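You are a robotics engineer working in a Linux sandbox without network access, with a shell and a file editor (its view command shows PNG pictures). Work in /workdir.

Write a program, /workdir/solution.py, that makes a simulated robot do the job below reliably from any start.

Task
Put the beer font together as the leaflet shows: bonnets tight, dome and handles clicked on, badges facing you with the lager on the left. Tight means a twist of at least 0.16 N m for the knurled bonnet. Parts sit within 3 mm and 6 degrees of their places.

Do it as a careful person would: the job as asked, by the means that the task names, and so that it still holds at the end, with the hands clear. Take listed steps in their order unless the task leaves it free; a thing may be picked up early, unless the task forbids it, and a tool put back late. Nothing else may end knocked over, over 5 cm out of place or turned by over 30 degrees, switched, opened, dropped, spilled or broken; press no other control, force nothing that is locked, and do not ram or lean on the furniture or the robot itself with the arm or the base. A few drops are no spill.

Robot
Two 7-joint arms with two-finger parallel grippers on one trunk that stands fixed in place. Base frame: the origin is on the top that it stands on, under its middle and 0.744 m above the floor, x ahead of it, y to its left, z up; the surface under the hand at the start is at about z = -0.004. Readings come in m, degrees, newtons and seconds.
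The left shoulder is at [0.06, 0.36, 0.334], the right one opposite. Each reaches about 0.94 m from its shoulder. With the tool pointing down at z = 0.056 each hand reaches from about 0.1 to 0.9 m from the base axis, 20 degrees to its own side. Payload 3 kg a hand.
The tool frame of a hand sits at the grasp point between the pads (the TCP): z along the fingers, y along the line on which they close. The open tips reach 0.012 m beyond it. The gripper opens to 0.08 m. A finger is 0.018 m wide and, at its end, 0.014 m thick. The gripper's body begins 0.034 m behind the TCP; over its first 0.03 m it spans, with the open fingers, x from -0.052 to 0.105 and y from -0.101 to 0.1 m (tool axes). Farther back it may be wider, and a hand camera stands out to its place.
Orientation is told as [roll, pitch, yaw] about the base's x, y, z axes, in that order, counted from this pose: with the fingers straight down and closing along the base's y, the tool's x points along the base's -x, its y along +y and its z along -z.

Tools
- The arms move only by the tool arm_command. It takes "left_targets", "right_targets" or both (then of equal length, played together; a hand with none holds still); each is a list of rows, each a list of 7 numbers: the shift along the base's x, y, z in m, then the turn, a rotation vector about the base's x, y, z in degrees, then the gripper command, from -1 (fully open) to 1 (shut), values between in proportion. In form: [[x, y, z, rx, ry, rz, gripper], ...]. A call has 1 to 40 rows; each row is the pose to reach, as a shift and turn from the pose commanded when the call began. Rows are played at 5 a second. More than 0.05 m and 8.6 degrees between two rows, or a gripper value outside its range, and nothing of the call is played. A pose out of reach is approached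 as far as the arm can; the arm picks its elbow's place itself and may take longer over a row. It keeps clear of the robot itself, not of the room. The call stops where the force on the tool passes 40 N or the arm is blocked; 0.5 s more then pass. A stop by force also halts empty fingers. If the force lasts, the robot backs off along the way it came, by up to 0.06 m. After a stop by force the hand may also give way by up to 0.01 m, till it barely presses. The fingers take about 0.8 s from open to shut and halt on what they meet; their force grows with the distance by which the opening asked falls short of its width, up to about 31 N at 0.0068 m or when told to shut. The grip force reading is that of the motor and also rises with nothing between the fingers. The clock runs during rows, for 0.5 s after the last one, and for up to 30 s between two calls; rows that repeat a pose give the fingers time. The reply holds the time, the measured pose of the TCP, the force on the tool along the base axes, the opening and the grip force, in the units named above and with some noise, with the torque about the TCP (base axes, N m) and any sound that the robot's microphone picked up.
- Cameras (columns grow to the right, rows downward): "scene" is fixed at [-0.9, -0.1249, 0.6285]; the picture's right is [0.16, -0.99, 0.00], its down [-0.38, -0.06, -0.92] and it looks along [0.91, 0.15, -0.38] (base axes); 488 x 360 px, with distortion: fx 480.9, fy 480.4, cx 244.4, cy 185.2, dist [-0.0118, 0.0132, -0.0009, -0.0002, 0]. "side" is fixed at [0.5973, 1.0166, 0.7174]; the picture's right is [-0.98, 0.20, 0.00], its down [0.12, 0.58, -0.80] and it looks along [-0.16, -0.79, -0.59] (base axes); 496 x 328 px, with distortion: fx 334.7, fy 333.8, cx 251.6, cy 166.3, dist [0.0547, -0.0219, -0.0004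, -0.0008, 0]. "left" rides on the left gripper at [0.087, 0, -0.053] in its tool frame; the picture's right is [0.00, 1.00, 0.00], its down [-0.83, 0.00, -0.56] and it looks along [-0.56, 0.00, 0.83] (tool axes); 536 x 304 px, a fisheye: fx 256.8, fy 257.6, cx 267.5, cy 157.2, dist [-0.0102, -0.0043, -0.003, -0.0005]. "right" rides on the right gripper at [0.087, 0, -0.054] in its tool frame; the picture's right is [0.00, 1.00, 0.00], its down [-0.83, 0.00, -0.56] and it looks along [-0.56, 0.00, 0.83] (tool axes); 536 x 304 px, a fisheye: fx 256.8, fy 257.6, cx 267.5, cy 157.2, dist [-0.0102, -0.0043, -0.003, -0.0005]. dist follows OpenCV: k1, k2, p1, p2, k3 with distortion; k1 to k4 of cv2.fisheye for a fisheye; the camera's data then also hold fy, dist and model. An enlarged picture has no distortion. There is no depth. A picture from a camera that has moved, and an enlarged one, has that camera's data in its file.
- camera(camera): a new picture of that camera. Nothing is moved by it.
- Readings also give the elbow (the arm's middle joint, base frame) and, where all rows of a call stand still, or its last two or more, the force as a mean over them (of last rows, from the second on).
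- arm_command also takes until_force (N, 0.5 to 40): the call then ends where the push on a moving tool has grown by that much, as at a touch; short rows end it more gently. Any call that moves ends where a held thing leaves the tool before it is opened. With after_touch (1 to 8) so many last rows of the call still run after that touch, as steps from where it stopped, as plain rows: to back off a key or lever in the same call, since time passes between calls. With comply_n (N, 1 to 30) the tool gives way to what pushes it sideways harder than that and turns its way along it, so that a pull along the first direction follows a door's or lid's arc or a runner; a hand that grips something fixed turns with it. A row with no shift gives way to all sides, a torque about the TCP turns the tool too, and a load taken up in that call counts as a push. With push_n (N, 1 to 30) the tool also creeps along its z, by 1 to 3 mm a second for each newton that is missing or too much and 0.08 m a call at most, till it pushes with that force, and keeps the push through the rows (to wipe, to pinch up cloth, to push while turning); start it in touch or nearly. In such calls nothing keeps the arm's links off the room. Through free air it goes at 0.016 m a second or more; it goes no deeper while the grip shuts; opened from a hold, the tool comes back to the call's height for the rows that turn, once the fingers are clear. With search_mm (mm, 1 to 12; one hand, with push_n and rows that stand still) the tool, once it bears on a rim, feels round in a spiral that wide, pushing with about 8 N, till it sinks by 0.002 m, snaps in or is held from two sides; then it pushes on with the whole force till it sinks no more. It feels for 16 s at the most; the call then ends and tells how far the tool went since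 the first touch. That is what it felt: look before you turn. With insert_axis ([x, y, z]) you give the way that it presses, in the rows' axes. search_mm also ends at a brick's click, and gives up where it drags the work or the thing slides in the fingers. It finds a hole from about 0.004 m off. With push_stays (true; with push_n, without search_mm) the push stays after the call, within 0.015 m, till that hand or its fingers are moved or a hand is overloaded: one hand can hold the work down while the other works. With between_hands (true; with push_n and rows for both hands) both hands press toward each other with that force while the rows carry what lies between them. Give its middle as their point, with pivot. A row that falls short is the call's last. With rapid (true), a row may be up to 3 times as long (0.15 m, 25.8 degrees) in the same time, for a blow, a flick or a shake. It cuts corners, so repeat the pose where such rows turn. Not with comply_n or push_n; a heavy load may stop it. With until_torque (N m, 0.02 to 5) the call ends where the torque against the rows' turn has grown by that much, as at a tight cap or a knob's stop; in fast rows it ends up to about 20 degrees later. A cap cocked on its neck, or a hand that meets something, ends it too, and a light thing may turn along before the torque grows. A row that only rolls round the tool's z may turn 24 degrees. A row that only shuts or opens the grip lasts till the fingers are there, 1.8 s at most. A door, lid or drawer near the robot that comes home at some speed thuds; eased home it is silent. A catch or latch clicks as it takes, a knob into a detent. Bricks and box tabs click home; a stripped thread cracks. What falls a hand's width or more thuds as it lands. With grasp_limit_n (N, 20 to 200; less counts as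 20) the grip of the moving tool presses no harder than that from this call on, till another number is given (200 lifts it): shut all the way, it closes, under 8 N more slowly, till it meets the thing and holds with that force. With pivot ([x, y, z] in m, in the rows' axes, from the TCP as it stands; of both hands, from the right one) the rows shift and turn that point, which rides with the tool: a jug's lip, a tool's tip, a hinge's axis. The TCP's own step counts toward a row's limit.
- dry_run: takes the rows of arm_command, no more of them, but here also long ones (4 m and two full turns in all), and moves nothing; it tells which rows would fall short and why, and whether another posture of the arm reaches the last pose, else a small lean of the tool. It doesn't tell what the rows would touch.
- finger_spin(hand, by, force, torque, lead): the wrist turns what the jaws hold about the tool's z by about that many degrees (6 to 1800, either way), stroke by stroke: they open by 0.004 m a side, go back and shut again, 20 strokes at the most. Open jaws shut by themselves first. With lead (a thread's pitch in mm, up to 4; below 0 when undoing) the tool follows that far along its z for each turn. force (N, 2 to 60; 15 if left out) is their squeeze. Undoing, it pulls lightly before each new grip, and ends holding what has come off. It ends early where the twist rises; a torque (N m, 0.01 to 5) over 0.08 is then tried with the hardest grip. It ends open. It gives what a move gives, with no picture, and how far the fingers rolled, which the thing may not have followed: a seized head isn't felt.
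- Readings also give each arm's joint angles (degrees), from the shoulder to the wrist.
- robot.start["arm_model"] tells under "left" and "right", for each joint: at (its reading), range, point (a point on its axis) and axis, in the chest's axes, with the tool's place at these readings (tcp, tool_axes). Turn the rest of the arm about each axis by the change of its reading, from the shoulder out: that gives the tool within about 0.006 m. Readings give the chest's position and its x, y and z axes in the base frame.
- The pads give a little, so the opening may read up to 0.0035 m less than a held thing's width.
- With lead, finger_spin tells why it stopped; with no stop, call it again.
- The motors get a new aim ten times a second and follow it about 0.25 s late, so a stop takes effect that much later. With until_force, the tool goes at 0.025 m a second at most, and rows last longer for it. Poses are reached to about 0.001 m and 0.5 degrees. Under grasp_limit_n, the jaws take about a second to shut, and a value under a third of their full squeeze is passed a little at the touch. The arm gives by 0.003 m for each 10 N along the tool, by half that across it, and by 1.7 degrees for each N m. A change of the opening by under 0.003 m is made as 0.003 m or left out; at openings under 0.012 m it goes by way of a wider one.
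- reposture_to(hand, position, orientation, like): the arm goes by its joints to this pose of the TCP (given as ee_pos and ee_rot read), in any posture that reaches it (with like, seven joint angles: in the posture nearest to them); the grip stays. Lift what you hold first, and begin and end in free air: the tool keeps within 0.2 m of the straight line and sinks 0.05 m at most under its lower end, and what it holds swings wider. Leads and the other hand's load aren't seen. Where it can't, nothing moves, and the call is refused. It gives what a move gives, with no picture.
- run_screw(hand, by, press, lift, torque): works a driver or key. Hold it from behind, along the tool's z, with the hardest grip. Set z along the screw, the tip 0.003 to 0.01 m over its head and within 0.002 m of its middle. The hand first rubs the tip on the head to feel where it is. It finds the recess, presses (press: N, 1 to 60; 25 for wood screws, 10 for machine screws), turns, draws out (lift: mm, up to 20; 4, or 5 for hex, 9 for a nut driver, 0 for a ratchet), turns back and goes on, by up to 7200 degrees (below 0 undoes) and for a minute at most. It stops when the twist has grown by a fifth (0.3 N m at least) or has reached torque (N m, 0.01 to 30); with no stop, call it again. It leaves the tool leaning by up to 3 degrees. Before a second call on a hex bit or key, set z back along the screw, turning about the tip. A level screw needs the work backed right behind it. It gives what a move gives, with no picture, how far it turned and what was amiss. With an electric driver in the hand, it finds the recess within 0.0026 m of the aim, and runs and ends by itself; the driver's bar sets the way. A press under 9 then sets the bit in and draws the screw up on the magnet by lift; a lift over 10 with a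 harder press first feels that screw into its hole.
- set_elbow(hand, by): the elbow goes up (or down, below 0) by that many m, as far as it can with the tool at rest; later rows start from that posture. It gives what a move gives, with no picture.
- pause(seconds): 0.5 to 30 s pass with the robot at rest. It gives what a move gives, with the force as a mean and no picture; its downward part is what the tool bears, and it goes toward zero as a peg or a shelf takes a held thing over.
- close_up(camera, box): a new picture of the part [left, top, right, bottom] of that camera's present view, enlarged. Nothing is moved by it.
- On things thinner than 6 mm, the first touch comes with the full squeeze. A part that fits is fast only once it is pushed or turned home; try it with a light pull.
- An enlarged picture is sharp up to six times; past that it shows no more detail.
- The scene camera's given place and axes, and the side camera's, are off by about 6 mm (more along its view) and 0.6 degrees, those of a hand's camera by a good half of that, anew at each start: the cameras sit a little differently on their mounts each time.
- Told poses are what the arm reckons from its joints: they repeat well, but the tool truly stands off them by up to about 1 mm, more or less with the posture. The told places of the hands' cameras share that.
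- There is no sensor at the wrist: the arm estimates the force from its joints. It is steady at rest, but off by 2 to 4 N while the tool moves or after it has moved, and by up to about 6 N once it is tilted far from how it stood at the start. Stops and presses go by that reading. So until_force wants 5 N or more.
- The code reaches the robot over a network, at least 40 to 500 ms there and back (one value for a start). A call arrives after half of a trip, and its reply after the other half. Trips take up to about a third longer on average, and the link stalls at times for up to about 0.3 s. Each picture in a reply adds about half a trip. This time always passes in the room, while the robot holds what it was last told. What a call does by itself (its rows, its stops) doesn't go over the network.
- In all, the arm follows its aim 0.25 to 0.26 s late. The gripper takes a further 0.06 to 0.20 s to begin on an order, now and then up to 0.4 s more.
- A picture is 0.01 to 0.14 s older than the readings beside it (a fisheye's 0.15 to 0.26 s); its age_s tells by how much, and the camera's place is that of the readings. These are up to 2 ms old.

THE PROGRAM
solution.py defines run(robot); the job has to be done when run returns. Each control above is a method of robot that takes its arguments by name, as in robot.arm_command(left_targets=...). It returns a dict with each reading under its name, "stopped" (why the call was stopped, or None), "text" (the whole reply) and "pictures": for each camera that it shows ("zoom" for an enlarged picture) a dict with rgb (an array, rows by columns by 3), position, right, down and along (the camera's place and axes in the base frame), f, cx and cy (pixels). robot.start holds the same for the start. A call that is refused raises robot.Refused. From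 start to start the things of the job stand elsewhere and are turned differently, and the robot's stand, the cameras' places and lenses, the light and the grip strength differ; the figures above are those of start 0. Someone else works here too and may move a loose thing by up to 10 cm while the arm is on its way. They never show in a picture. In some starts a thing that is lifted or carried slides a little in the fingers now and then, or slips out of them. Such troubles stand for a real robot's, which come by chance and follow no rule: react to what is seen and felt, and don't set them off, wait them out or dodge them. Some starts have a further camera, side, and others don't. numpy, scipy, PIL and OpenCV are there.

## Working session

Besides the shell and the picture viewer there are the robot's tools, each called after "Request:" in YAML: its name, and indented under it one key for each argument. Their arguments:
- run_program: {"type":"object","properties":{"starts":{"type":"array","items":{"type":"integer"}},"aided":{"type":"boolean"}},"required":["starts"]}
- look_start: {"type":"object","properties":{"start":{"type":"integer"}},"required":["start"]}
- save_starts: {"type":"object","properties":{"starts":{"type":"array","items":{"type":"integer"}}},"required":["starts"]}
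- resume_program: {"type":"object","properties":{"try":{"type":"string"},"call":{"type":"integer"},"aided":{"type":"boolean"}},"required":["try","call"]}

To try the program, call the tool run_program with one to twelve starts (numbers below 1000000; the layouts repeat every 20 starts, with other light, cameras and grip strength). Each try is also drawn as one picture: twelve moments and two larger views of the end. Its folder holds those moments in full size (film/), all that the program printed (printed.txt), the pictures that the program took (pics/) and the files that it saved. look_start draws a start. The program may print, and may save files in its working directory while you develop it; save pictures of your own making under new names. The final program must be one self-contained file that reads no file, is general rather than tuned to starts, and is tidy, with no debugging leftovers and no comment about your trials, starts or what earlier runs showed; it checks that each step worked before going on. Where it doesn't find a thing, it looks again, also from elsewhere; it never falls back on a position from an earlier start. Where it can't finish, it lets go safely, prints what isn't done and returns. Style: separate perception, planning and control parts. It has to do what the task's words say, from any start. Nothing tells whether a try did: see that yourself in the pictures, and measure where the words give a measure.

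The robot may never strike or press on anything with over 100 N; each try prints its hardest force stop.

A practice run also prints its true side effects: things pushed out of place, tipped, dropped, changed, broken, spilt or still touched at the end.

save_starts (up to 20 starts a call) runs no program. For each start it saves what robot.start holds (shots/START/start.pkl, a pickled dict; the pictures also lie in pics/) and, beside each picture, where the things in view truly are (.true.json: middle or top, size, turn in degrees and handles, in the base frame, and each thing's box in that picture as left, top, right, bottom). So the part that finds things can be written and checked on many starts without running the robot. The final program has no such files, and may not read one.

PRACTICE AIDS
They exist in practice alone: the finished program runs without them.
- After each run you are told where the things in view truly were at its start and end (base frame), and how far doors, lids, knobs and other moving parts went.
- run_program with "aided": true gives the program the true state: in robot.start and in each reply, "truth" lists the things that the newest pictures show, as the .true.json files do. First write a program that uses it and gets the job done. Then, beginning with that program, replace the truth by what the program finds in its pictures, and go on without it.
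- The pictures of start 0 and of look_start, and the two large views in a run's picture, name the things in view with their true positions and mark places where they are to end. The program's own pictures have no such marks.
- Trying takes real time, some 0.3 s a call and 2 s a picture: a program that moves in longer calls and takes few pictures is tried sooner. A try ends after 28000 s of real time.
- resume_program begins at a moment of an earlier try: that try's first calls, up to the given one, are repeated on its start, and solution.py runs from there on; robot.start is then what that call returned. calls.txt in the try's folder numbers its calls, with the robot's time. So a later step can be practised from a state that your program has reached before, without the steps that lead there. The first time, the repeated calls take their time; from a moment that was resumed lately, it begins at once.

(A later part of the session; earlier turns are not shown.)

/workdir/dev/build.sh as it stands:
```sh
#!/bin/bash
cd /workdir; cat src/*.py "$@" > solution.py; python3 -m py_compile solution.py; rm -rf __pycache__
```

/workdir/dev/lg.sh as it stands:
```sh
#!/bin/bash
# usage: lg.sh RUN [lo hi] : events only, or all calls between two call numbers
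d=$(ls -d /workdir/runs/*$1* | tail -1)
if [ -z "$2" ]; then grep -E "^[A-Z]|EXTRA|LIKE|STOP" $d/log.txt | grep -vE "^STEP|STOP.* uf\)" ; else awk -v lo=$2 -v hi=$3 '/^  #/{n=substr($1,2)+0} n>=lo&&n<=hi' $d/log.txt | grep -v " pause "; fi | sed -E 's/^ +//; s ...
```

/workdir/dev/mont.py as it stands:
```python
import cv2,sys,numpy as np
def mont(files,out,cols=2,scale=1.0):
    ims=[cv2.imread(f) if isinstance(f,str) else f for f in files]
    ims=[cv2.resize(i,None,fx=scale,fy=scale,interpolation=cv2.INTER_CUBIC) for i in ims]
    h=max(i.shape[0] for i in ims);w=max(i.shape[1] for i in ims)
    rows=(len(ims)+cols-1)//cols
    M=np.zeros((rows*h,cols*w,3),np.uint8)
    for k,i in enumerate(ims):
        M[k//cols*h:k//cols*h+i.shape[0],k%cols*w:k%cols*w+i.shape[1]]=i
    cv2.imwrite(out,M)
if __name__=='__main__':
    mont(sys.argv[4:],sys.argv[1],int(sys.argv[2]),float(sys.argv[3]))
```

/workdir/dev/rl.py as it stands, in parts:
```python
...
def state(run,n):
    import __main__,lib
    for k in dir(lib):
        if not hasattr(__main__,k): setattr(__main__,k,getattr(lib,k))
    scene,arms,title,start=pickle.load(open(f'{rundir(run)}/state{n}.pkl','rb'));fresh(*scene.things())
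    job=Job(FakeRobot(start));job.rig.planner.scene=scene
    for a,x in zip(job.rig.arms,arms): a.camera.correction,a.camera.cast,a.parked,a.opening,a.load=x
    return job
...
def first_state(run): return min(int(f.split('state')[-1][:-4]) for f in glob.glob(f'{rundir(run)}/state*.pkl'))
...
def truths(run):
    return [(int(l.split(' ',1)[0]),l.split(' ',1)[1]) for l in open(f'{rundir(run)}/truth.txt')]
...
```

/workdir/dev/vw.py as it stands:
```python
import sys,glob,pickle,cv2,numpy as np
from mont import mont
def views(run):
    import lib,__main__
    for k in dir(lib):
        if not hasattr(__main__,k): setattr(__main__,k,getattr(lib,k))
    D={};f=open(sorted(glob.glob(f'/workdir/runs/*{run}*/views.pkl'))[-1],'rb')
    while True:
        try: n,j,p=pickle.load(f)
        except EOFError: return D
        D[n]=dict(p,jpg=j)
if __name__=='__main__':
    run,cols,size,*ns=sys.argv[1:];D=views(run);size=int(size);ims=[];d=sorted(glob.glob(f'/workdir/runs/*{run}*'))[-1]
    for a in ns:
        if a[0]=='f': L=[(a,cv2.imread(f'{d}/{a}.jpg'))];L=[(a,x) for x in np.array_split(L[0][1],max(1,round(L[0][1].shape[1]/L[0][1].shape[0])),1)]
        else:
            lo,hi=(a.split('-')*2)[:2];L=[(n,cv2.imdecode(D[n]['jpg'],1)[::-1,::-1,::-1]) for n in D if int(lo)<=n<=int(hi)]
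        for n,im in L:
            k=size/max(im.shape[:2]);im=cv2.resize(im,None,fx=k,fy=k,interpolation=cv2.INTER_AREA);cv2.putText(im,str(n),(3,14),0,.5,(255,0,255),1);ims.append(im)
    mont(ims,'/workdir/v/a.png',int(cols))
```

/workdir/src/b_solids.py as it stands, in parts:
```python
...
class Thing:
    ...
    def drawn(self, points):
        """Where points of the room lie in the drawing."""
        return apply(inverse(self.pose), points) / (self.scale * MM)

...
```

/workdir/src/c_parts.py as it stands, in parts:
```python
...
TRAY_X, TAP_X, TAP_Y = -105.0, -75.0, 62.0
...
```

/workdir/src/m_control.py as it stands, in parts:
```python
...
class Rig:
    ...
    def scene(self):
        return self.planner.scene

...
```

```bash
cd /workdir && ls dev | tr '\n' ' '; grep -l "dry_run" dev/*.py | head; grep -l -i "berth" dev/*.py; grep -h REFUSED runs/0[34]*/log.txt | sed -E 's/.*\] //' | sed -E 's/[0-9.]+/N/g' | sort | uniq -c | sort -rn | head
```

```text
Q026_start13.pkl Q026_start14.pkl Q026_start15.pkl Q029_start16.pkl Q029_start18.pkl Q030_start17.pkl Q030_start19.pkl Q030_start21.pkl Q033_start20.pkl Q033_start22.pkl Q033_start23.pkl Q033_start24.pkl Q035_start25.pkl Q035_start28.pkl Q035_start29.pkl Q035_start31.pkl S0.pkl S1.pkl S11.pkl S13.pkl S14.pkl S15.pkl S16.pkl S17.pkl S18.pkl S19.pkl S2.pkl S3.pkl S4.pkl S5.pkl S8.pkl S9.pkl base.py build.sh cal0.pkl cal1.pkl cal10.pkl cal2.pkl cal3.pkl cal4.pkl cal5.pkl cal6.pkl cal7.pkl cal8.pkl cal9.pkl col.pkl cv.py d1.pkl d2.pkl dbg.py e.sh e1.py e2.py e3.py e4.py e5.py ed.py env.sh ev.sh lg.sh lib.py m1.pkl m1.py m2.pkl m2.py m3.py m4.py m5.py map.py mont.py o0.txt o1.txt p51.pkl res.sh rl.py sc0.pkl sc1.pkl sc10.pkl sc2.pkl sc3.pkl sc4.pkl sc5.pkl sc6.pkl sc7.pkl sc8.pkl sc9.pkl st.py t10.py t11.py t12.py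 t13.py t14.py t15.py t16.py t17.py t18.py t19.py t2.py t20.pkl t20.py t20b.py t21.py t22.pkl t22.py t23.py t24.py t25.py t26.py t27.py t28.py t3.py t30.py t31.py t32.py t33.py t34.py t35.py t36.py t37.py t38.py t39.py t4.py t40.py t41.py t42.py t43.py t44.py t45.py t46.py t47.py t48.py t49.py t5.py t50.py t51.py t52.py t53.py t54.py t55.py t56.py t57.py t58.py t6.py t60.py t61.py t62.py t63.py t64.py t7.py t8.py t9.py tab.py tm.py tr.py vw.py why.py x1.py x2.py x3.py x4.py x5.py x6.py xb.py dev/x3.py
dev/x6.py
     24 it found no way there; nothing moved
```

```bash
cd /workdir && cat dev/x6.py; for d in runs/02[7-8]* runs/031* runs/032*; do echo $d; head -c 1800 $d/printed.txt; done
```

```text
import re
def run(robot):
    rig=Rig(robot);L,R=rig.arms;PARKED[0]=-120;rig.park(L);out=[]
    c=(0.06,0.36)
    def pose(d,b,z,yaw,tilt): return shift(c[0]+d*math.cos(math.radians(b)),c[1]+d*math.sin(math.radians(b)),z)@turn('z',b)@turn('y',tilt)@turn('z',yaw)@DOWNWARD
    for opening in (0.024,):
      R.set_opening(opening)
      for yaw in (0,180,90,45,135):
        q,cost=rig.planner.space(R).reach(pose(.33,-50,.36,yaw,25)[None,None],True)
        if not np.isfinite(cost[0]): print('noik',yaw);continue
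        rig.go(R,q[0])
        for b in (-50,-75):
         for z in (0.008,0.06):
          for tilt in (10,25,40,60,80):
            if b==-75 and z>.01: continue
            P=[pose(.24,b,z,yaw,tilt),pose(.04,b,z,yaw,tilt)]
            rows=[[*difference(R.aim,p)[:3].tolist(),*np.degrees(difference(R.aim,p)[3:]).tolist(),1-2*opening/.08] for p in P]
            try: t=robot.dry_run(right_targets=rows)['text']
            except robot.Refused as e: print('ref',e);continue
            m=re.search(r'row 2: ([^;]*); short by ([0-9.]+) m and ([0-9.]+)',t)
            if not m: print(yaw,b,z,tilt,t[:200]);continue
            d=.04+float(m[2]);T=pose(d,b,z,yaw,tilt);o=[]
            for pts in (finger_points(opening,.003),body_points(.004)):
                w=apply(T,pts);r=length(w[:,:2]-c);i=r.argmin();o.append((round(r[i]*1e3),round(w[i,2]*1e3),(pts[i]*1e3).round().tolist()))
            print(yaw,b,z,tilt,'R1' if 'row 1:' in t else '',m[1][-12:],m[3],round(d*1e3),o)
runs/02[7-8]*
runs/031_start7
runs/032_start7
0 -50 0.008 10  robot's body 0.0 200 [(190, -2, [9.0, 12.0, 12.0]), (101, 90, [112.0, 2.0, -64.0])]
0 -50 0.008 25  robot's body 0.0 175 [(162, 1, [9.0, 12.0, 12.0]), (100, 96, [105.0, -2.0, -48.0])]
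0 -50 0.008 40  robot's body 0.0 146 [(132, 4, [9.0, 12.0, 12.0]), (96, 112, [105.0, -2.0, -48.0])]
0 -50 0.008 60  robot's body 0.0 110 [(96, 10, [9.0, 12.0, 12.0]), (99, 123, [105.0, -2.0, -48.0])]
0 -50 0.008 80  robot's body 0.0 74 [(62, 15, [9.0, -12.0, 12.0]), (103, 120, [105.0, -2.0, -48.0])]
0 -50 0.06 10  robot's body 0.0 200 [(190, 50, [9.0, 12.0, 12.0]), (101, 142, [112.0, 2.0, -64.0])]
0 -50 0.06 25  robot's body 0.0 171 [(158, 53, [9.0, -12.0, 12.0]), (96, 148, [105.0, -2.0, -48.0])]
0 -50 0.06 40  robot's body 0.0 119 [(105, 56, [9.0, -12.0, 12.0]), (69, 164, [105.0, -2.0, -48.0])]
0 -50 0.06 60  robot's body 0.0 120 [(106, 62, [9.0, -12.0, 12.0]), (109, 175, [105.0, -2.0, -48.0])]
0 -50 0.06 80  robot's body 0.0 118 [(105, 67, [9.0, -12.0, 12.0]), (147, 172, [105.0, -2.0, -48.0])]
0 -75 0.008 10  robot's body 0.0 199 [(189, -2, [9.0, -12.0, 12.0]), (100, 90, [112.0, -2.0, -64.0])]
0 -75 0.008 25  robot's body 0.0 174 [(161, 1, [9.0, 12.0, 12.0]), (99, 96, [105.0, -2.0, -48.0])]
0 -75 0.008 40  robot's body 0.0 146 [(132, 4, [9.0, -12.0, 12.0]), (96, 112, [105.0, -2.0, -48.0])]
0 -75 0.008 60  robot's body 0.0 110 [(96, 10, [9.0, -12.0, 12.0]), (99, 123, [105.0, -2.0, -48.0])]
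0 -75 0.008 80  robot's body 0.0 73 [(61, 15, [9.0, 12.0, 12.0]), (102, 120, [105.0, -2.0, -48.0])]
180 -50 0.008 10  robot's body 0.0 149 [(139, -2, [-9.0, 12.0, 12.0]), (106, 66, [-52.0, 0.0, -50.0])]
180 -50 0.008 25  robot's body 0.0 134 [(122, 1, [-9.0, -12.0, 12.0]), (108, 75, [-52.0, 0.0, -50.0])]
180 -50 0.008 40  robot's body 0.0 116 [(102, 4, [-9.0, 12.0, 12.0]), (108, 80, [-52head: cannot open 'runs/02[7-8]*/printed.txt' for reading: No such file or directory
head: cannot open 'runs/031_start7/printed.txt' for reading: No such file or directory
```

```bash
cd /workdir && sed -n '16,75p' runs/032_start7/printed.txt | sed "s/ robot's body//; s/\.0//g" | grep -v " -75 "
```

```text
180 -50 008 10  0 149 [(139, -2, [-9, 12, 12]), (106, 66, [-52, 0, -50])]
180 -50 008 25  0 134 [(122, 1, [-9, -12, 12]), (108, 75, [-52, 0, -50])]
180 -50 008 40  0 116 [(102, 4, [-9, 12, 12]), (108, 80, [-52, 0, -50])]
180 -50 008 60  0 93 [(79, 10, [-9, 12, 12]), (110, 78, [-52, 0, -50])]
180 -50 008 80  0 70 [(58, 15, [-9, 12, 12]), (100, 37, [-23, 2, -34])]
180 -50 06 10  0 149 [(139, 50, [-9, 12, 12]), (106, 118, [-52, 0, -50])]
180 -50 06 25  0 134 [(122, 53, [-9, -12, 12]), (108, 127, [-52, 0, -50])]
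180 -50 06 40  0 119 [(105, 56, [-9, 12, 12]), (111, 132, [-52, 0, -50])]
180 -50 06 60  0 120 [(106, 62, [-9, 12, 12]), (137, 130, [-52, 0, -50])]
180 -50 06 80  0 119 [(106, 67, [-9, 12, 12]), (149, 89, [-23, -2, -34])]
90 -50 008 10  0 196 [(160, 31, [0, 39, -16]), (102, 59, [0, 101, -34])]
90 -50 008 25  0 179 [(150, 8, [0, 26, 12]), (102, 81, [0, 101, -34])]
90 -50 008 40  0 155 [(127, 16, [0, 26, 12]), (99, 99, [0, 101, -34])]
90 -50 008 60  0 121 [(98, 25, [0, 26, 12]), (100, 112, [0, 101, -34])]
90 -50 008 80  0 121 [(105, 32, [0, 26, 12]), (137, 113, [0, 101, -34])]
90 -50 06 10  0 196 [(160, 83, [0, 39, -16]), (102, 111, [0, 101, -34])]
90 -50 06 25  0 179 [(150, 60, [0, 26, 12]), (102, 133, [0, 101, -34])]
90 -50 06 40  0 155 [(127, 68, [0, 26, 12]), (99, 151, [0, 101, -34])]
90 -50 06 60  0 129 [(106, 77, [0, 26, 12]), (108, 164, [0, 101, -34])]
90 -50 06 80  0 123 [(107, 84, [0, 26, 12]), (139, 165, [0, 101, -34])]
45 -50 008 10  0 159 [(129, 30, [10, 39, -16]), (92, 88, [32, 101, -65])]
45 -50 008 25  0 143 [(116, 8, [9, 26, 12]), (95, 76, [23, 101, -34])]
45 -50 008 40  0 125 [(99, 15, [9, 26, 12]), (97, 90, [23, 101, -34])]
45 -50 008 60  0 111 [(89, 23, [9, 26, 12]), (111, 96, [23, 93, -34])]
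45 -50 008 80  0 115 [(100, 30, [9, 26, 12]), (141, 70, [23, 57, -34])]
45 -50 06 10  0 159 [(129, 82, [10, 39, -16]), (92, 140, [32, 101, -65])]
45 -50 06 25  0 143 [(116, 60, [9, 26, 12]), (95, 128, [23, 101, -34])]
45 -50 06 40  0 131 [(105, 67, [9, 26, 12]), (102, 142, [23, 101, -34])]
45 -50 06 60  0 128 [(106, 75, [9, 26, 12]), (126, 153, [23, 101, -34])]
45 -50 06 80  0 121 [(106, 82, [9, 26, 12]), (147, 122, [23, 57, -34])]
135 -50 008 10  0 159 [(129, 30, [-10, 39, -16]), (92, 88, [-32, 101, -65])]
135 -50 008 25  0 144 [(117, 8, [-9, 26, 12]), (96, 76, [-23, 101, -34])]
135 -50 008 40  0 125 [(99, 15, [-9, 26, 12]), (97, 90, [-23, 101, -34])]
135 -50 008 60  0 113 [(91, 23, [-9, 26, 12]), (113, 96, [-23, 93, -34])]
135 -50 008 80  0 115 [(100, 30, [-9, 26, 12]), (141, 70, [-23, 57, -34])]
135 -50 06 10  0 159 [(129, 82, [-10, 39, -16]), (92, 140, [-32, 101, -65])]
135 -50 06 25  0 144 [(117, 60, [-9, 26, 12]), (96, 128, [-23, 101, -34])]
135 -50 06 40  0 131 [(105, 67, [-9, 26, 12]), (102, 142, [-23, 101, -34])]
135 -50 06 60  0 128 [(106, 75, [-9, 26, 12]), (126, 153, [-23, 101, -34])]
135 -50 06 80  0 121 [(106, 82, [-9, 26, 12]), (147, 122, [-23, 57, -34])]
```

```bash
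cd /workdir && dev/build.sh dev/dbg.py
```

```text
(no output)
```

Request:
run_program:
  starts: [78,79,80,82,83,84,85,86]
  aided: true

```text
start 78: the program ran to its end; ended at 1052 s after 591 calls; force stops 0; side effects: none; picture: runs/041_start78/film.png
truly, at the start (base frame, m): steel drip tray middle [0.111, 0.162, 0.003], turned -42.0 degrees; black drip grid middle [0.216, -0.279, 0.001], turned 37.0 degrees; red seat seal middle [0.388, 0.126, -0.005], turned 13.0 degrees; white piston middle [0.407, -0.228, 0.026], turned -7.0 degrees; yellow lager badge middle [0.367, -0.236, 0.029], turned -89.0 degrees; red seat seal middle [0.415, 0.359, -0.005], turned 127.0 degrees; white piston middle [0.339, -0.12, 0.022], turned 71.0 degrees; green cider badge middle [0.369, -0.335, 0.029], turned -89.0 degrees; knurled bonnet middle [0.395, 0.287, -0.002], turned 24.0 degrees; black tap handle middle [0.535, -0.193, 0.002], turned 22.0 degrees; knurled bonnet middle [0.405, 0.198, -0.002], turned -46.0 degrees; black tap handle middle [0.536, -0.285, 0.002], turned 170.0 degrees; copper dome cap middle [0.304, 0.36, 0.005], turned -171.0 degrees; font leaflet middle [0.632, 0.321, 0.118], turned -89.0 degrees
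truly, at the end (base frame, m): steel drip tray middle [0.312, -0.017, 0.009], turned -89.0 degrees; black drip grid middle [0.313, -0.017, 0.024], turned -89.0 degrees; red seat seal middle [0.343, -0.077, 0.18], turned 101.0 degrees; white piston middle [0.341, 0.046, 0.209], turned -76.0 degrees; yellow lager badge middle [0.415, 0.047, 0.229], turned -88.0 degrees; red seat seal middle [0.341, 0.046, 0.18], turned -115.0 degrees; white piston middle [0.343, -0.077, 0.209], turned 129.0 degrees; green cider badge middle [0.417, -0.075, 0.229], turned -89.0 degrees; knurled bonnet middle [0.344, -0.077, 0.199], turned 105.0 degrees; black tap handle middle [0.343, -0.077, 0.252], turned -157.0 degrees; knurled bonnet middle [0.341, 0.046, 0.199], turned -6.0 degrees; black tap handle middle [0.342, 0.046, 0.252], turned 145.0 degrees; copper dome cap middle [0.417, -0.014, 0.23], turned -30.0 degrees
drip tray: the tray is not where it was
drip tray: done
drip grid: done
left seal: done
left piston: done
left bonnet: done
right seal: done
right piston: done
right bonnet: done
dome: done
lager badge: done
cider badge: done
left handle: done
right handle: done
The font is put together.

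start 79: the program ran to its end; ended at 1243 s after 687 calls; force stops 0; side effects: none; picture: runs/041_start79/film.png
truly, at the start (base frame, m): steel drip tray middle [0.299, 0.411, 0.003], turned 179.0 degrees; black drip grid middle [0.157, -0.124, 0.001], turned -23.0 degrees; red seat seal middle [0.487, -0.097, -0.005], turned -14.0 degrees; white piston middle [0.434, -0.309, 0.027], turned 143.0 degrees; yellow lager badge middle [0.35, -0.151, 0.031], turned -95.0 degrees; red seat seal middle [0.516, 0.023, -0.005], turned 36.0 degrees; white piston middle [0.519, -0.04, 0.017], turned -84.0 degrees; green cider badge middle [0.341, -0.253, 0.031], turned -95.0 degrees; knurled bonnet middle [0.283, 0.221, -0.001], turned -10.0 degrees; black tap handle middle [0.477, -0.162, 0.008], turned 67.0 degrees; knurled bonnet middle [0.446, 0.268, -0.001], turned -16.0 degrees; black tap handle middle [0.504, -0.291, 0.003], turned 137.0 degrees; copper dome cap middle [0.358, 0.292, 0.005], turned 118.0 degrees; font leaflet middle [0.654, 0.387, 0.118], turned -98.0 degrees; pillar candle middle [0.945, -0.183, 0.155], turned 85.0 degrees; pillar candle middle [0.956, -0.053, 0.162], turned 85.0 degrees
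truly, at the end (base frame, m): steel drip tray middle [0.318, 0.072, 0.009], turned 85.0 degrees; black drip grid middle [0.319, 0.072, 0.025], turned 85.0 degrees; red seat seal middle [0.354, 0.132, 0.187], turned 180.0 degrees; white piston middle [0.343, 0.004, 0.217], turned 170.0 degrees; yellow lager badge middle [0.431, 0.126, 0.238], turned -95.0 degrees; red seat seal middle [0.344, 0.005, 0.187], turned -116.0 degrees; white piston middle [0.354, 0.132, 0.217], turned -174.0 degrees; green cider badge middle [0.421, -0.001, 0.238], turned -95.0 degrees; knurled bonnet middle [0.354, 0.132, 0.207], turned 64.0 degrees; black tap handle middle [0.343, 0.004, 0.262], turned 141.0 degrees; knurled bonnet middle [0.343, 0.005, 0.207], turned -157.0 degrees; black tap handle middle [0.354, 0.132, 0.262], turned -130.0 degrees; copper dome cap middle [0.426, 0.062, 0.239], turned 74.0 degrees
drip tray: done
drip grid: done
left seal: done
left piston: the left piston does not go in
left piston: the piston is not where it was
left piston: the left piston is not in its place
left piston: done
left bonnet: done
right seal: done
right piston: done
right bonnet: done
dome: done
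lager badge: done
cider badge: done
left handle: done
right handle: done
The font is put together.

start 80: the program ran to its end; ended at 1290 s after 670 calls; force stops 0; side effects: none; picture: runs/041_start80/film.png
truly, at the start (base frame, m): steel drip tray middle [0.437, 0.467, 0.008], turned 157.0 degrees; black drip grid middle [-0.059, 0.15, 0.006], turned -170.0 degrees; red seat seal middle [0.198, 0.075, 0.0], turned 0.0 degrees; white piston middle [0.336, -0.084, 0.021], turned -158.0 degrees; yellow lager badge middle [0.135, -0.001, 0.035], turned -139.0 degrees; red seat seal middle [0.379, 0.264, 0.0], turned 91.0 degrees; white piston middle [0.122, -0.078, 0.031], turned 108.0 degrees; green cider badge middle [0.059, -0.066, 0.035], turned -139.0 degrees; knurled bonnet middle [0.473, 0.035, 0.003], turned -125.0 degrees; black tap handle middle [0.212, -0.089, 0.013], turned 16.0 degrees; knurled bonnet middle [0.547, 0.021, 0.003], turned -35.0 degrees; black tap handle middle [0.149, -0.197, 0.008], turned 105.0 degrees; copper dome cap middle [0.602, 0.298, 0.01], turned 168.0 degrees; pillar candle middle [0.637, -0.354, 0.172], turned 41.0 degrees; pillar candle middle [0.539, -0.439, 0.164], turned 41.0 degrees; font leaflet middle [0.751, 0.177, 0.124], turned -137.0 degrees
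truly, at the end (base frame, m): steel drip tray middle [0.269, 0.18, 0.014], turned -139.0 degrees; black drip grid middle [0.269, 0.18, 0.029], turned -139.0 degrees; red seat seal middle [0.241, 0.117, 0.188], turned -32.0 degrees; white piston middle [0.336, 0.199, 0.217], turned -36.0 degrees; yellow lager badge middle [0.386, 0.142, 0.238], turned -139.0 degrees; red seat seal middle [0.336, 0.199, 0.188], turned -23.0 degrees; white piston middle [0.241, 0.117, 0.217], turned 149.0 degrees; green cider badge middle [0.291, 0.06, 0.238], turned -139.0 degrees; knurled bonnet middle [0.336, 0.198, 0.207], turned -118.0 degrees; black tap handle middle [0.336, 0.199, 0.261], turned 46.0 degrees; knurled bonnet middle [0.242, 0.117, 0.207], turned 57.0 degrees; black tap handle middle [0.241, 0.117, 0.261], turned -20.0 degrees; copper dome cap middle [0.338, 0.1, 0.239], turned 139.0 degrees; lighter button middle [0.25, -1.057, 0.151], slid to -0.0 (shut 0.0, open 0.003); gas lighter middle [0.27, -1.039, 0.132], turned 41.0 degrees
truly, parts that move: lighter button slides from 0 (shut) to 3 (open) mm: -0 at the start, -0 to -0 on the way, -0 at the end
drip tray: done
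drip grid: done
left seal: done
left piston: done
left bonnet: done
right seal: done
right piston: done
right bonnet: stopped (right hand): the held thing left the tool; the commanded pose is now the measured one
right bonnet: done
dome: done
lager badge: done
cider badge: done
left handle: done
right handle: done
The font is put together.

start 82: the program ran to its end; ended at 1082 s after 574 calls; force stops 0; side effects: none; picture: runs/041_start82/film.png
truly, at the start (base frame, m): steel drip tray middle [0.254, 0.193, 0.006], turned 29.0 degrees; black drip grid middle [0.077, -0.166, 0.004], turned -147.0 degrees; red seat seal middle [0.249, -0.138, -0.002], turned -51.0 degrees; white piston middle [0.494, -0.423, 0.02], turned -18.0 degrees; yellow lager badge middle [0.332, -0.225, 0.035], turned -97.0 degrees; red seat seal middle [0.151, -0.051, -0.002], turned 80.0 degrees; white piston middle [0.38, -0.462, 0.02], turned -117.0 degrees; green cider badge middle [0.319, -0.331, 0.035], turned -97.0 degrees; knurled bonnet middle [0.407, 0.155, 0.002], turned 32.0 degrees; black tap handle middle [0.381, -0.204, 0.017], turned 97.0 degrees; knurled bonnet middle [0.416, 0.246, 0.002], turned 171.0 degrees; black tap handle middle [0.458, -0.262, 0.011], turned -56.0 degrees; copper dome cap middle [0.395, 0.364, 0.009], turned -143.0 degrees; font leaflet middle [0.623, 0.321, 0.125], turned -98.0 degrees
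truly, at the end (base frame, m): steel drip tray middle [0.307, -0.004, 0.013], turned -97.0 degrees; black drip grid middle [0.308, -0.004, 0.029], turned -97.0 degrees; red seat seal middle [0.331, -0.075, 0.198], turned 65.0 degrees; white piston middle [0.347, 0.059, 0.23], turned 115.0 degrees; yellow lager badge middle [0.427, 0.05, 0.252], turned -97.0 degrees; red seat seal middle [0.347, 0.059, 0.198], turned -139.0 degrees; white piston middle [0.331, -0.074, 0.23], turned 133.0 degrees; green cider badge middle [0.412, -0.084, 0.252], turned -97.0 degrees; knurled bonnet middle [0.331, -0.074, 0.219], turned 70.0 degrees; black tap handle middle [0.331, -0.074, 0.277], turned -47.0 degrees; knurled bonnet middle [0.347, 0.059, 0.219], turned 66.0 degrees; black tap handle middle [0.348, 0.059, 0.277], turned -165.0 degrees; copper dome cap middle [0.419, -0.017, 0.253], turned 90.0 degrees
drip tray: done
drip grid: done
left seal: done
left piston: done
left bonnet: done
right seal: done
right piston: stopped in row 4 (right hand): the held thing left the tool; the commanded pose is now the measured one
right piston: done
right bonnet: done
dome: done
lager badge: done
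cider badge: done
left handle: done
right handle: done
The font is put together.

start 83: the program ran to its end; ended at 1185 s after 623 calls; force stops 0; side effects: none; picture: runs/041_start83/film.png
truly, at the start (base frame, m): steel drip tray middle [0.407, 0.444, 0.007], turned -85.0 degrees; black drip grid middle [0.208, -0.219, 0.004], turned 64.0 degrees; red seat seal middle [0.513, 0.38, -0.001], turned -108.0 degrees; white piston middle [0.542, -0.129, 0.02], turned -25.0 degrees; yellow lager badge middle [0.347, -0.077, 0.035], turned -94.0 degrees; red seat seal middle [0.169, 0.443, -0.001], turned -108.0 degrees; white piston middle [0.474, -0.277, 0.02], turned 170.0 degrees; green cider badge middle [0.339, -0.183, 0.035], turned -94.0 degrees; knurled bonnet middle [0.56, 0.106, 0.002], turned 68.0 degrees; black tap handle middle [0.497, -0.031, 0.006], turned -48.0 degrees; knurled bonnet middle [0.407, 0.289, 0.002], turned 44.0 degrees; black tap handle middle [0.469, -0.14, 0.012], turned -63.0 degrees; copper dome cap middle [0.298, 0.295, 0.009], turned -71.0 degrees; font leaflet middle [0.654, 0.486, 0.126], turned -94.0 degrees
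truly, at the end (base frame, m): steel drip tray middle [0.312, 0.144, 0.013], turned 86.0 degrees; black drip grid middle [0.313, 0.143, 0.029], turned -94.0 degrees; red seat seal middle [0.349, 0.207, 0.197], turned -2.0 degrees; white piston middle [0.349, 0.207, 0.229], turned -6.0 degrees; yellow lager badge middle [0.429, 0.202, 0.25], turned -94.0 degrees; red seat seal middle [0.339, 0.075, 0.197], turned 18.0 degrees; white piston middle [0.34, 0.075, 0.229], turned -160.0 degrees; green cider badge middle [0.419, 0.069, 0.25], turned -94.0 degrees; knurled bonnet middle [0.349, 0.207, 0.218], turned 138.0 degrees; black tap handle middle [0.34, 0.075, 0.275], turned -109.0 degrees; knurled bonnet middle [0.339, 0.075, 0.218], turned 86.0 degrees; black tap handle middle [0.35, 0.208, 0.275], turned -51.0 degrees; copper dome cap middle [0.424, 0.135, 0.251], turned -5.0 degrees
drip tray: done
drip grid: done
left seal: done
left piston: done
left bonnet: done
right seal: done
right piston: done
right bonnet: done
dome: done
lager badge: done
cider badge: done
left handle: done
right handle: done
The font is put together.

start 84: the program ran to its end; ended at 1079 s after 579 calls; force stops 0; side effects: none; picture: runs/041_start84/film.png
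truly, at the start (base frame, m): steel drip tray middle [0.144, 0.191, 0.001], turned 92.0 degrees; black drip grid middle [0.157, -0.225, -0.001], turned 0.0 degrees; red seat seal middle [0.137, 0.005, -0.006], turned 86.0 degrees; white piston middle [0.513, -0.027, 0.014], turned -157.0 degrees; yellow lager badge middle [0.303, -0.187, 0.027], turned -96.0 degrees; red seat seal middle [0.341, 0.299, -0.006], turned 44.0 degrees; white piston middle [0.445, -0.032, 0.014], turned -147.0 degrees; green cider badge middle [0.294, -0.28, 0.027], turned -96.0 degrees; knurled bonnet middle [0.534, 0.025, -0.003], turned 91.0 degrees; black tap handle middle [0.256, 0.018, 0.007], turned -3.0 degrees; knurled bonnet middle [0.402, 0.328, -0.003], turned -90.0 degrees; black tap handle middle [0.432, -0.183, 0.001], turned -20.0 degrees; copper dome cap middle [0.388, 0.215, 0.003], turned -32.0 degrees; font leaflet middle [0.627, 0.302, 0.123], turned -99.0 degrees; pillar candle middle [0.908, -0.093, 0.162], turned 84.0 degrees; pillar candle middle [0.895, -0.222, 0.152], turned 84.0 degrees
truly, at the end (base frame, m): steel drip tray middle [0.276, 0.039, 0.007], turned -96.0 degrees; black drip grid middle [0.276, 0.04, 0.021], turned 84.0 degrees; red seat seal middle [0.298, -0.021, 0.169], turned 139.0 degrees; white piston middle [0.31, 0.095, 0.196], turned -131.0 degrees; yellow lager badge middle [0.38, 0.088, 0.215], turned -96.0 degrees; red seat seal middle [0.309, 0.094, 0.169], turned 51.0 degrees; white piston middle [0.298, -0.021, 0.196], turned 107.0 degrees; green cider badge middle [0.368, -0.027, 0.215], turned -96.0 degrees; knurled bonnet middle [0.298, -0.021, 0.187], turned -41.0 degrees; black tap handle middle [0.31, 0.095, 0.237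], turned 100.0 degrees; knurled bonnet middle [0.31, 0.095, 0.187], turned 153.0 degrees; black tap handle middle [0.298, -0.021, 0.237], turned -149.0 degrees; copper dome cap middle [0.374, 0.03, 0.216], turned 43.0 degrees
drip tray: done
drip grid: done
left seal: done
left piston: done
left bonnet: done
right seal: done
right piston: done
right bonnet: done
dome: done
lager badge: done
cider badge: done
left handle: done
right handle: done
The font is put together.

start 85: the program ran to its end; ended at 1205 s after 582 calls; force stops 1, the hardest at 46 N; side effects: none; picture: runs/041_start85/film.png
truly, at the start (base frame, m): steel drip tray middle [0.244, 0.148, 0.005], turned -85.0 degrees; black drip grid middle [0.229, -0.409, 0.003], turned 143.0 degrees; red seat seal middle [0.391, 0.085, -0.002], turned -41.0 degrees; white piston middle [0.33, -0.285, 0.001], turned 100.0 degrees; yellow lager badge middle [0.394, -0.336, 0.033], turned -84.0 degrees; red seat seal middle [0.194, -0.057, -0.002], turned -9.0 degrees; white piston middle [0.277, -0.282, 0.001], turned -26.0 degrees; green cider badge middle [0.405, -0.436, 0.033], turned -84.0 degrees; knurled bonnet middle [0.553, -0.028, 0.001], turned -158.0 degrees; black tap handle middle [0.549, -0.291, 0.005], turned -16.0 degrees; knurled bonnet middle [0.383, 0.176, 0.001], turned 132.0 degrees; black tap handle middle [0.566, -0.374, 0.005], turned 26.0 degrees; copper dome cap middle [0.37, 0.272, 0.007], turned 86.0 degrees; font leaflet middle [0.585, 0.237, 0.124], turned -89.0 degrees
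truly, at the end (base frame, m): steel drip tray middle [0.32, -0.123, 0.011], turned 97.0 degrees; black drip grid middle [0.32, -0.124, 0.027], turned -84.0 degrees; red seat seal middle [0.356, -0.182, 0.185], turned -137.0 degrees; white piston middle [0.343, -0.058, 0.214], turned -140.0 degrees; yellow lager badge middle [0.417, -0.049, 0.234], turned -83.0 degrees; red seat seal middle [0.343, -0.059, 0.185], turned -51.0 degrees; white piston middle [0.357, -0.181, 0.214], turned 162.0 degrees; green cider badge middle [0.431, -0.172, 0.234], turned -84.0 degrees; knurled bonnet middle [0.357, -0.181, 0.204], turned -165.0 degrees; black tap handle middle [0.357, -0.181, 0.257], turned -71.0 degrees; knurled bonnet middle [0.343, -0.058, 0.204], turned 65.0 degrees; black tap handle middle [0.343, -0.057, 0.258], turned 103.0 degrees; copper dome cap middle [0.424, -0.111, 0.235], turned -167.0 degrees
drip tray: done
drip grid: done
left seal: done
left piston: done
left bonnet: stopped in row 7 (left hand): the force on the tool passed its limit at 46 N (the readings are from after the stop); the commanded pose is now the measured one
left bonnet: done
right seal: done
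right piston: done
right bonnet: done
dome: done
lager badge: done
cider badge: done
left handle: done
right handle: done
The font is put together.

start 86: the program ran to its end; ended at 1544 s after 778 calls; force stops 1, the hardest at 40 N; side effects: none; picture: runs/041_start86/film.png
truly, at the start (base frame, m): steel drip tray middle [0.405, 0.386, 0.009], turned 101.0 degrees; black drip grid middle [-0.071, 0.127, 0.007], turned -151.0 degrees; red seat seal middle [0.196, 0.314, 0.001], turned -131.0 degrees; white piston middle [0.165, 0.119, 0.029], turned -141.0 degrees; yellow lager badge middle [0.133, -0.005, 0.038], turned -142.0 degrees; red seat seal middle [0.61, 0.204, 0.001], turned 152.0 degrees; white piston middle [0.159, 0.061, 0.023], turned 151.0 degrees; green cider badge middle [0.05, -0.07, 0.038], turned -142.0 degrees; knurled bonnet middle [0.501, 0.009, 0.004], turned -70.0 degrees; black tap handle middle [0.272, -0.112, 0.008], turned 179.0 degrees; knurled bonnet middle [0.486, 0.239, 0.004], turned -68.0 degrees; black tap handle middle [0.182, -0.198, 0.008], turned 119.0 degrees; copper dome cap middle [0.632, 0.294, 0.011], turned 83.0 degrees; font leaflet middle [0.767, 0.142, 0.123], turned -143.0 degrees
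truly, at the end (base frame, m): steel drip tray middle [0.271, 0.169, 0.015], turned 38.0 degrees; black drip grid middle [0.273, 0.169, 0.031], turned -142.0 degrees; red seat seal middle [0.24, 0.103, 0.198], turned 29.0 degrees; white piston middle [0.344, 0.185, 0.23], turned 138.0 degrees; yellow lager badge middle [0.392, 0.122, 0.251], turned -142.0 degrees; red seat seal middle [0.343, 0.185, 0.198], turned 114.0 degrees; white piston middle [0.24, 0.103, 0.23], turned -128.0 degrees; green cider badge middle [0.289, 0.041, 0.251], turned -142.0 degrees; knurled bonnet middle [0.344, 0.185, 0.219], turned 140.0 degrees; black tap handle middle [0.344, 0.185, 0.275], turned 153.0 degrees; knurled bonnet middle [0.24, 0.103, 0.219], turned 46.0 degrees; black tap handle middle [0.24, 0.103, 0.275], turned -83.0 degrees; copper dome cap middle [0.341, 0.082, 0.252], turned -38.0 degrees; lighter button middle [0.199, -1.068, 0.151], slid to -0.0 (shut 0.0, open 0.003); gas lighter middle [0.221, -1.052, 0.132], turned 38.0 degrees
truly, parts that move: lighter button slides from 0 (shut) to 3 (open) mm: -0 at the start, -0 to -0 on the way, -0 at the end
drip tray: done
drip grid: done
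left seal: done
left piston: the left piston does not go in
left bonnet: done
right seal: done
right piston: done
right bonnet: done
dome: done
lager badge: done
cider badge: done
left handle: done
right handle: done
Not done: left piston
```

```bash
cd /workdir/dev && for r in 041_start79 041_start86; do a=$(grep "^STEP.*left seal" ../runs/$r/log.txt | sed -E 's/STEP @([0-9]+).*/\1/'); b=$(grep "^STEP.*left bonnet" ../runs/$r/log.txt | sed -E 's/STEP @([0-9]+).*/\1/'); echo == $r $a $b; W=150 ./lg.sh $r $((a+15)) $b | grep -E "uf=|push_n|^ENTER|^SEEN|^SETB|^FASTEN|^MEND|^SEEK" | grep -v "^#.*uf=12.* [0-9.]*  $" | sed -E 's/ insert_axis=.0,0,-1.//; s/ w [0-9.]+ [0-9.]+//; s/STOP row/S/; s/\((left|right) uf\)//'; done
```

```text
== 041_start79 156 332
#182 r 4x[0.0,0.0,-7.1] uf=7 [354.4,132.8,223.8] F [-1.6,-1.3,5.5]  
ENTER left seal True [0.21 0.58 2.51] T[0.4 -0.4 -0.1] tilt 1/0
FASTEN left seal True
SEEN left seal (True,([0.53,0.38,2.1]),'T[0.2 -0.2 0.3] tilt 1/1')
#199 r 8x[-0.3,0.2,-36.0] uf=7 [434.1,-309.0,51.7] F [-3.6,0.5,2.1]  
#214 r 19x[0.0,0.0,-40.7] uf=12 [352.4,132.6,264.2] F [-0.3,-0.4,-0.4]  S 7  
#215 r 3x[0.0,0.0,0.0] push_n=10 search_mm=4 [356.8,130.6,258.4] F [-1.3,3.6,7.6]  EXTRA {'the right tool went since 
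#216 r 14x[0.0,0.0,-30.3] uf=12 [357.1,130.8,258.0] F [-1.2,3.4,1.5]  S 5  
#217 r 14x[0.0,0.0,-29.9] uf=20 [357.1,130.5,257.9] F [-1.2,2.5,-0.3]  S 7  
ENTER left piston False [-0.62 -0.32 47.28] T[-1.3 -1. -0.7] tilt 4/1
#223 r 19x[0.0,0.0,-40.7] uf=12 [351.4,132.8,257.6] F [-1.7,0.0,0.1]  S 8  
#224 r 3x[0.0,0.0,0.0] push_n=10 search_mm=4 [347.1,130.2,253.5] F [0.5,2.7,6.8]  EXTRA {'the right tool went since t
#225 r 13x[0.0,0.0,-28.3] uf=12 [347.0,130.7,253.3] F [0.2,1.2,-0.7]  S 4  
#226 r 13x[0.0,0.0,-28.1] uf=20 [347.1,130.7,252.4] F [-0.9,2.3,-2.1]  S 7  
ENTER left piston False [-0.46 -2.23 46.76] T[2.6 0.9 -2.2] tilt 8/1
SETBACK the left piston does not go in
#236 r 18x[0.0,0.0,-35.3] uf=7 [433.4,-306.8,49.1] F [-0.9,0.5,-0.2]  S 17  
SETBACK the piston is not where it was
SEEK piston 8 [(0.61,[466.0,-264.0,1.0],-0.12)] 2s
#266 r 8x[-0.2,-0.0,-36.0] uf=7 [518.9,-40.6,39.8] F [-0.8,1.8,1.0]  
#281 r 19x[0.0,0.0,-40.7] uf=12 [353.4,134.1,254.5] F [-1.2,2.1,1.4]  S 11  
#282 r 3x[0.0,0.0,0.0] push_n=10 search_mm=4 [352.7,137.0,249.9] F [-3.3,-1.1,9.6]  EXTRA {'the right tool went since
#283 r 10x[0.0,0.0,-21.5] uf=12 [352.4,137.0,248.5] F [2.5,0.4,-1.3]  S 5  
ENTER left piston True [-1.09 3.86 7.84] T[1.1 -2.7 1.] tilt 6/0
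#285 r 20x[0.0,0.0,-20.0] uf=20 [352.1,137.1,247.7] F [0.3,-0.7,0.0]  S 14  
FASTEN left piston True
SEEN left piston (False,([-2.14,2.97,9.22]),'T[1.2 -2.7 -1.4] tilt 6/2')
MEND piston right 0.0 0.08996208127996437
SEEN left piston (False,([-1.89,3.04,10.4]),'T[0.8 -2.2 -2.6] tilt 6/0')
SETBACK the left piston is not in its place
#307 r 8x[-0.0,-0.9,-36.0] uf=7 [353.0,135.2,250.4] F [-2.8,0.5,-0.1]  
#321 r 19x[0.0,0.0,-40.7] uf=12 [353.0,134.0,249.9] F [-1.3,-1.9,0.7]  S 13  
#322 r 3x[0.0,0.0,0.0] push_n=10 search_mm=4 [352.2,136.1,246.9] F [-0.2,-1.1,9.5]  EXTRA {'the right tool went since
#323 r 9x[0.0,0.0,-19.2] uf=12 [351.9,136.0,246.7] F [1.5,2.2,0.6]  S 5  
ENTER left piston True [-1.52 2.32 6.83] T[1. -0.7 1.5] tilt 8/0
#325 r 20x[0.0,0.0,-20.0] uf=20 [352.2,136.1,245.9] F [0.0,1.0,1.0]  S 12  
FASTEN left piston True
SEEN left piston (True,([-0.44,0.27,-0.25]),'T[0.4 0.4 7.8] tilt 8/2')
== 041_start86 201 381
#230 l 4x[0.0,0.0,-7.2] uf=7 [343.1,185.7,235.4] F [-2.4,-1.2,6.5]  
ENTER left seal True [0.25 -0.42 1.32] T[0.2 -1.3 0.2] tilt 1/0
FASTEN left seal True
SEEN left seal (True,([-0.87,0.09,2.47]),'T[0.4 -2.4 -1.] tilt 1/2')
#250 r 8x[8.0,4.8,-34.8] uf=7 [163.1,118.8,56.6] F [-0.7,1.4,-0.4]  
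#265 r 19x[0.0,0.0,-41.4] uf=12 [342.2,188.0,280.4] F [-0.6,-0.8,-0.1]  S 6  
#266 r 3x[0.0,0.0,0.0] push_n=10 search_mm=4 [341.1,192.0,274.2] F [-6.8,-3.2,9.2]  EXTRA {'the right tool went since
#267 r 15x[0.0,0.0,-32.4] uf=12 [342.7,192.3,271.8] F [-0.8,-1.2,0.9]  S 6  
#268 r 14x[0.0,0.0,-30.0] uf=20 [342.5,192.5,271.7] F [-1.1,-0.7,1.6]  S 6  
ENTER left piston False [0.35 -0.14 46.95] T[0.8 -2.1 -0.7] tilt 7/0
#273 r 19x[0.0,0.0,-41.4] uf=12 [342.0,187.7,271.4] F [-0.3,0.0,1.8]  S 9  
#274 r 3x[0.0,0.0,0.0] push_n=10 search_mm=4 [341.0,191.5,265.1] F [-7.7,-0.6,7.1]  EXTRA {'the right tool went since
#275 r 12x[0.0,0.0,-25.4] uf=12 [341.1,191.2,264.2] F [-1.2,-1.7,0.8]  S 5  
#276 r 12x[0.0,0.0,-24.5] uf=20 [340.4,192.0,263.5] F [-0.8,-0.6,0.8]  S 7  
ENTER left piston False [1.51 0.46 46.23] T[0.6 -1.7 0.] tilt 8/0
SETBACK the left piston does not go in
#286 r 19x[0.0,0.0,-36.5] uf=7 [162.6,121.9,52.7] F [-1.1,0.1,0.6]  S 18  
#300 r 8x[8.0,4.7,-34.8] uf=7 [163.2,118.4,56.9] F [-0.4,-0.6,1.0]  
#315 r 19x[0.0,0.0,-41.4] uf=12 [342.1,182.1,267.1] F [-0.2,0.7,1.6]  S 13  
#316 r 3x[0.0,0.0,0.0] push_n=10 search_mm=4 [341.8,186.2,262.8] F [3.7,-6.0,9.8]  EXTRA {'the right tool went since 
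#317 r 9x[0.0,0.0,-19.7] uf=12 [342.9,187.1,262.0] F [3.4,-1.2,2.5]  S 6  
ENTER left piston True [-2.48 4.41 6.57] T[-1.3 -2.5 -0.4] tilt 6/1
#319 r 20x[0.0,0.0,-20.0] uf=20 [343.0,187.2,261.2] F [3.0,-2.1,2.1]  S 14  
FASTEN left piston True
SEEN left piston (False,([-0.32,0.7 ,4.05]),'T[0.2 0.3 2.3] tilt 7/4')
MEND piston right 0.0 0.08729184183306621
SEEN left piston (False,([-0.77,1. ,4.86]),'T[0.1 -0.4 1.2] tilt 7/3')
#336 r 8x[0.0,0.0,-36.0] uf=7 [343.8,187.2,257.8] F [0.3,1.2,0.7]  
#339 r 20x[0.0,0.0,-20.0] uf=20 [345.0,187.6,257.4] F [2.8,0.7,1.6]  S 12  
FASTEN left piston True
SEEN left piston (False,([-0.64,0.7 ,4.47]),'T[0.5 -0.1 0.6] tilt 7/4')
MEND piston right 0.0 0.052319832659378604
SEEN left piston (False,([-0.36,0.47,4.12]),'T[0.6 0.3 1.] tilt 7/4')
#354 r 8x[0.0,0.0,-36.0] uf=7 [343.6,187.2,257.4] F [-0.1,-0.1,1.2]  
#357 r 20x[0.0,0.0,-20.0] uf=20 [344.6,187.4,257.0] F [0.2,-0.2,2.1]  S 12  
FASTEN left piston True
SEEN left piston (False,([-0.94,1.62,3.97]),'T[0.3 -0.6 1.1] tilt 8/3')
MEND piston right 0.0 0.055476177854000816
SEEN left piston (False,([-0.57,1.08,3.82]),'T[0.4 -0.2 1.4] tilt 8/4')
#371 r 8x[0.2,0.5,-36.5] uf=7 [344.1,187.4,256.9] F [-1.7,-0.4,2.4]  
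#374 r 20x[0.0,0.0,-20.0] uf=20 [344.6,187.1,256.6] F [-1.4,-0.9,3.0]  S 12  
FASTEN left piston True
SEEN left piston (False,([-1.02,1.56,3.67]),'T[0.3 -0.4 1.6] tilt 8/3')
```

```bash
cd /workdir/dev && cat > t65.py <<'E'
from rl import *
import sys
run,lo,hi=sys.argv[1],int(sys.argv[2]),int(sys.argv[3]);F=state(run,first_state(run)).rig.scene.font;last=None
for k,r in truths(run):
    if lo<=k<=hi:
        o=[(x['name'].split()[-1][:4],(F.drawn(np.array(x['centre']))-[TAP_X,TAP_Y*np.sign(F.drawn(np.array(x['centre']))[1]),0]).round(1).tolist(),x.get('tilt',0),x['size'] if 'seal' in x['name'] else '') for x in eval(r) if any(n in x['name'] for n in sys.argv[4:]) and x['centre'][2]>.15 and abs(F.drawn(np.array(x['centre']))[0]-TAP_X)<12]
        if o!=last and o: print(k,str(o).replace("'",''))
        last=o
E
python3 t65.py 041_start79 181 228 seal piston;python3 t65.py 041_start79 280 328 seal piston; python3 vw.py 041_start79 5 250 176-190; ./lg.sh 041_start79 181 184
```

```text
181 [(seal, [0.7, 0.1, 220.4], 1, [0.016, 0.016, 0.009])]
182 [(seal, [0.7, 0.1, 216.5], 1, [0.016, 0.016, 0.009])]
206 [(seal, [0.7, 0.1, 216.5], 1, [0.016, 0.016, 0.009]), (pist, [0.7, 0.1, 310.8], 1, )]
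209 [(seal, [0.7, 0.1, 216.5], 1, [0.016, 0.016, 0.009]), (pist, [-0.2, -0.0, 270.9], 1, )]
213 [(seal, [0.7, 0.1, 216.5], 1, [0.016, 0.016, 0.009]), (pist, [-2.1, -1.1, 245.7], 1, )]
214 [(seal, [0.7, 1.0, 212.6], 0, [0.016, 0.016, 0.009]), (pist, [-1.2, -0.1, 241.8], 1, )]
215 [(seal, [-0.2, -0.0, 207.8], 2, [0.016, 0.016, 0.009]), (pist, [1.8, -0.8, 237.9], 2, )]
216 [(seal, [-0.2, -0.0, 206.8], 2, [0.016, 0.016, 0.009]), (pist, [2.8, -0.7, 236.9], 2, )]
217 [(seal, [-0.2, -0.0, 206.8], 4, [0.016, 0.016, 0.009]), (pist, [1.9, -1.8, 236.9], 4, )]
218 [(seal, [-0.2, -0.0, 206.8], 4, [0.016, 0.016, 0.009]), (pist, [-1.9, -3.1, 266.1], 3, )]
219 [(seal, [-0.2, -0.0, 206.8], 4, [0.016, 0.016, 0.009]), (pist, [-3.1, -1.2, 267.1], 4, )]
222 [(seal, [-0.2, -0.0, 206.8], 4, [0.016, 0.016, 0.009]), (pist, [-2.2, -0.2, 245.7], 0, )]
223 [(seal, [-0.2, -0.0, 206.8], 3, [0.016, 0.016, 0.009]), (pist, [-2.2, -0.2, 236.9], 1, )]
224 [(seal, [0.7, 0.1, 204.9], 8, [0.016, 0.016, 0.009]), (pist, [-4.0, -1.3, 234.0], 9, )]
225 [(seal, [0.7, 0.1, 204.9], 9, [0.016, 0.016, 0.009]), (pist, [-4.0, -1.3, 234.0], 9, )]
226 [(seal, [0.7, 0.1, 203.9], 9, [0.016, 0.016, 0.009]), (pist, [-3.1, -1.2, 233.0], 9, )]
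227 [(seal, [0.7, 0.1, 203.9], 9, [0.016, 0.016, 0.009]), (pist, [0.8, -0.9, 265.1], 8, )]
228 [(seal, [0.7, 0.1, 203.9], 9, [0.016, 0.016, 0.009]), (pist, [0.9, -1.9, 273.9], 5, )]
280 [(seal, [0.7, 0.1, 203.9], 9, [0.016, 0.016, 0.009]), (pist, [-0.3, 1.0, 246.6], 1, )]
281 [(seal, [-0.2, -0.0, 203.9], 1, [0.016, 0.016, 0.009]), (pist, [-0.3, 1.0, 234.0], 1, )]
282 [(seal, [-0.2, -0.0, 201.9], 3, [0.016, 0.016, 0.009]), (pist, [-0.4, 1.9, 231.1], 6, )]
283 [(seal, [-0.2, -0.0, 200.0], 6, [0.016, 0.016, 0.009]), (pist, [-0.4, 1.9, 230.1], 6, )]
284 [(seal, [-0.2, -0.0, 200.0], 6, [0.016, 0.016, 0.009]), (pist, [-1.4, 1.9, 230.1], 6, )]
285 [(seal, [-0.2, -0.0, 200.0], 6, [0.016, 0.016, 0.009]), (pist, [-1.4, 2.8, 229.2], 6, )]
286 [(seal, [-0.2, -0.0, 200.0], 6, [0.016, 0.016, 0.009]), (pist, [-1.4, 1.9, 229.2], 6, )]
309 [(seal, [-0.2, -0.0, 200.0], 6, [0.016, 0.016, 0.009]), (pist, [-1.4, 2.8, 264.1], 6, )]
310 [(seal, [-0.2, -0.0, 200.0], 6, [0.016, 0.016, 0.009]), (pist, [-1.6, 4.8, 303.0], 6, )]
311 [(seal, [-0.2, -0.0, 200.0], 6, [0.016, 0.016, 0.009]), (pist, [-1.6, 4.8, 302.1], 6, )]
313 [(seal, [-0.2, -0.0, 200.0], 6, [0.016, 0.016, 0.009]), (pist, [0.7, 0.1, 310.8], 5, )]
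316 [(seal, [-0.2, -0.0, 200.0], 6, [0.016, 0.016, 0.009]), (pist, [-0.2, -0.0, 271.9], 5, )]
317 [(seal, [-0.2, -0.0, 200.0], 6, [0.016, 0.016, 0.009]), (pist, [-0.2, -0.0, 272.9], 5, )]
320 [(seal, [-0.2, -0.0, 200.0], 6, [0.016, 0.016, 0.009]), (pist, [-1.3, 0.9, 247.6], 4, )]
321 [(seal, [-0.2, -0.0, 200.0], 5, [0.016, 0.016, 0.009]), (pist, [-1.4, 1.9, 229.2], 4, )]
322 [(seal, [-0.2, -0.0, 198.0], 3, [0.016, 0.016, 0.009]), (pist, [-1.4, 2.8, 228.2], 8, )]
323 [(seal, [-0.2, -0.0, 197.1], 6, [0.016, 0.016, 0.009]), (pist, [-1.4, 2.8, 228.2], 8, )]
325 [(seal, [-0.2, -0.0, 197.1], 7, [0.016, 0.016, 0.009]), (pist, [-1.4, 2.8, 227.2], 8, )]
#181 r 3x[0.2,0.1,-25.1] uf=12 [354.3,132.1,228.0] F [0.1,-0.4,0.9] w 11.3 18.2  
#182 r 4x[0.0,0.0,-7.1] uf=7 [354.4,132.8,223.8] F [-1.6,-1.3,5.5] w 11.3 18.0  
ENTER left seal True [0.21 0.58 2.51] T[0.4 -0.4 -0.1] tilt 1/0
FASTEN left seal True
#183 r 3x[0.0,0.0,0.0] [354.4,132.8,223.7] F [-0.8,-0.1,1.4] w 27.3 0.0  
#184 r 4x[0.3,0.5,37.5] [354.7,132.7,258.4] F [-0.8,-0.6,-1.4] w 27.3 0.0  
```

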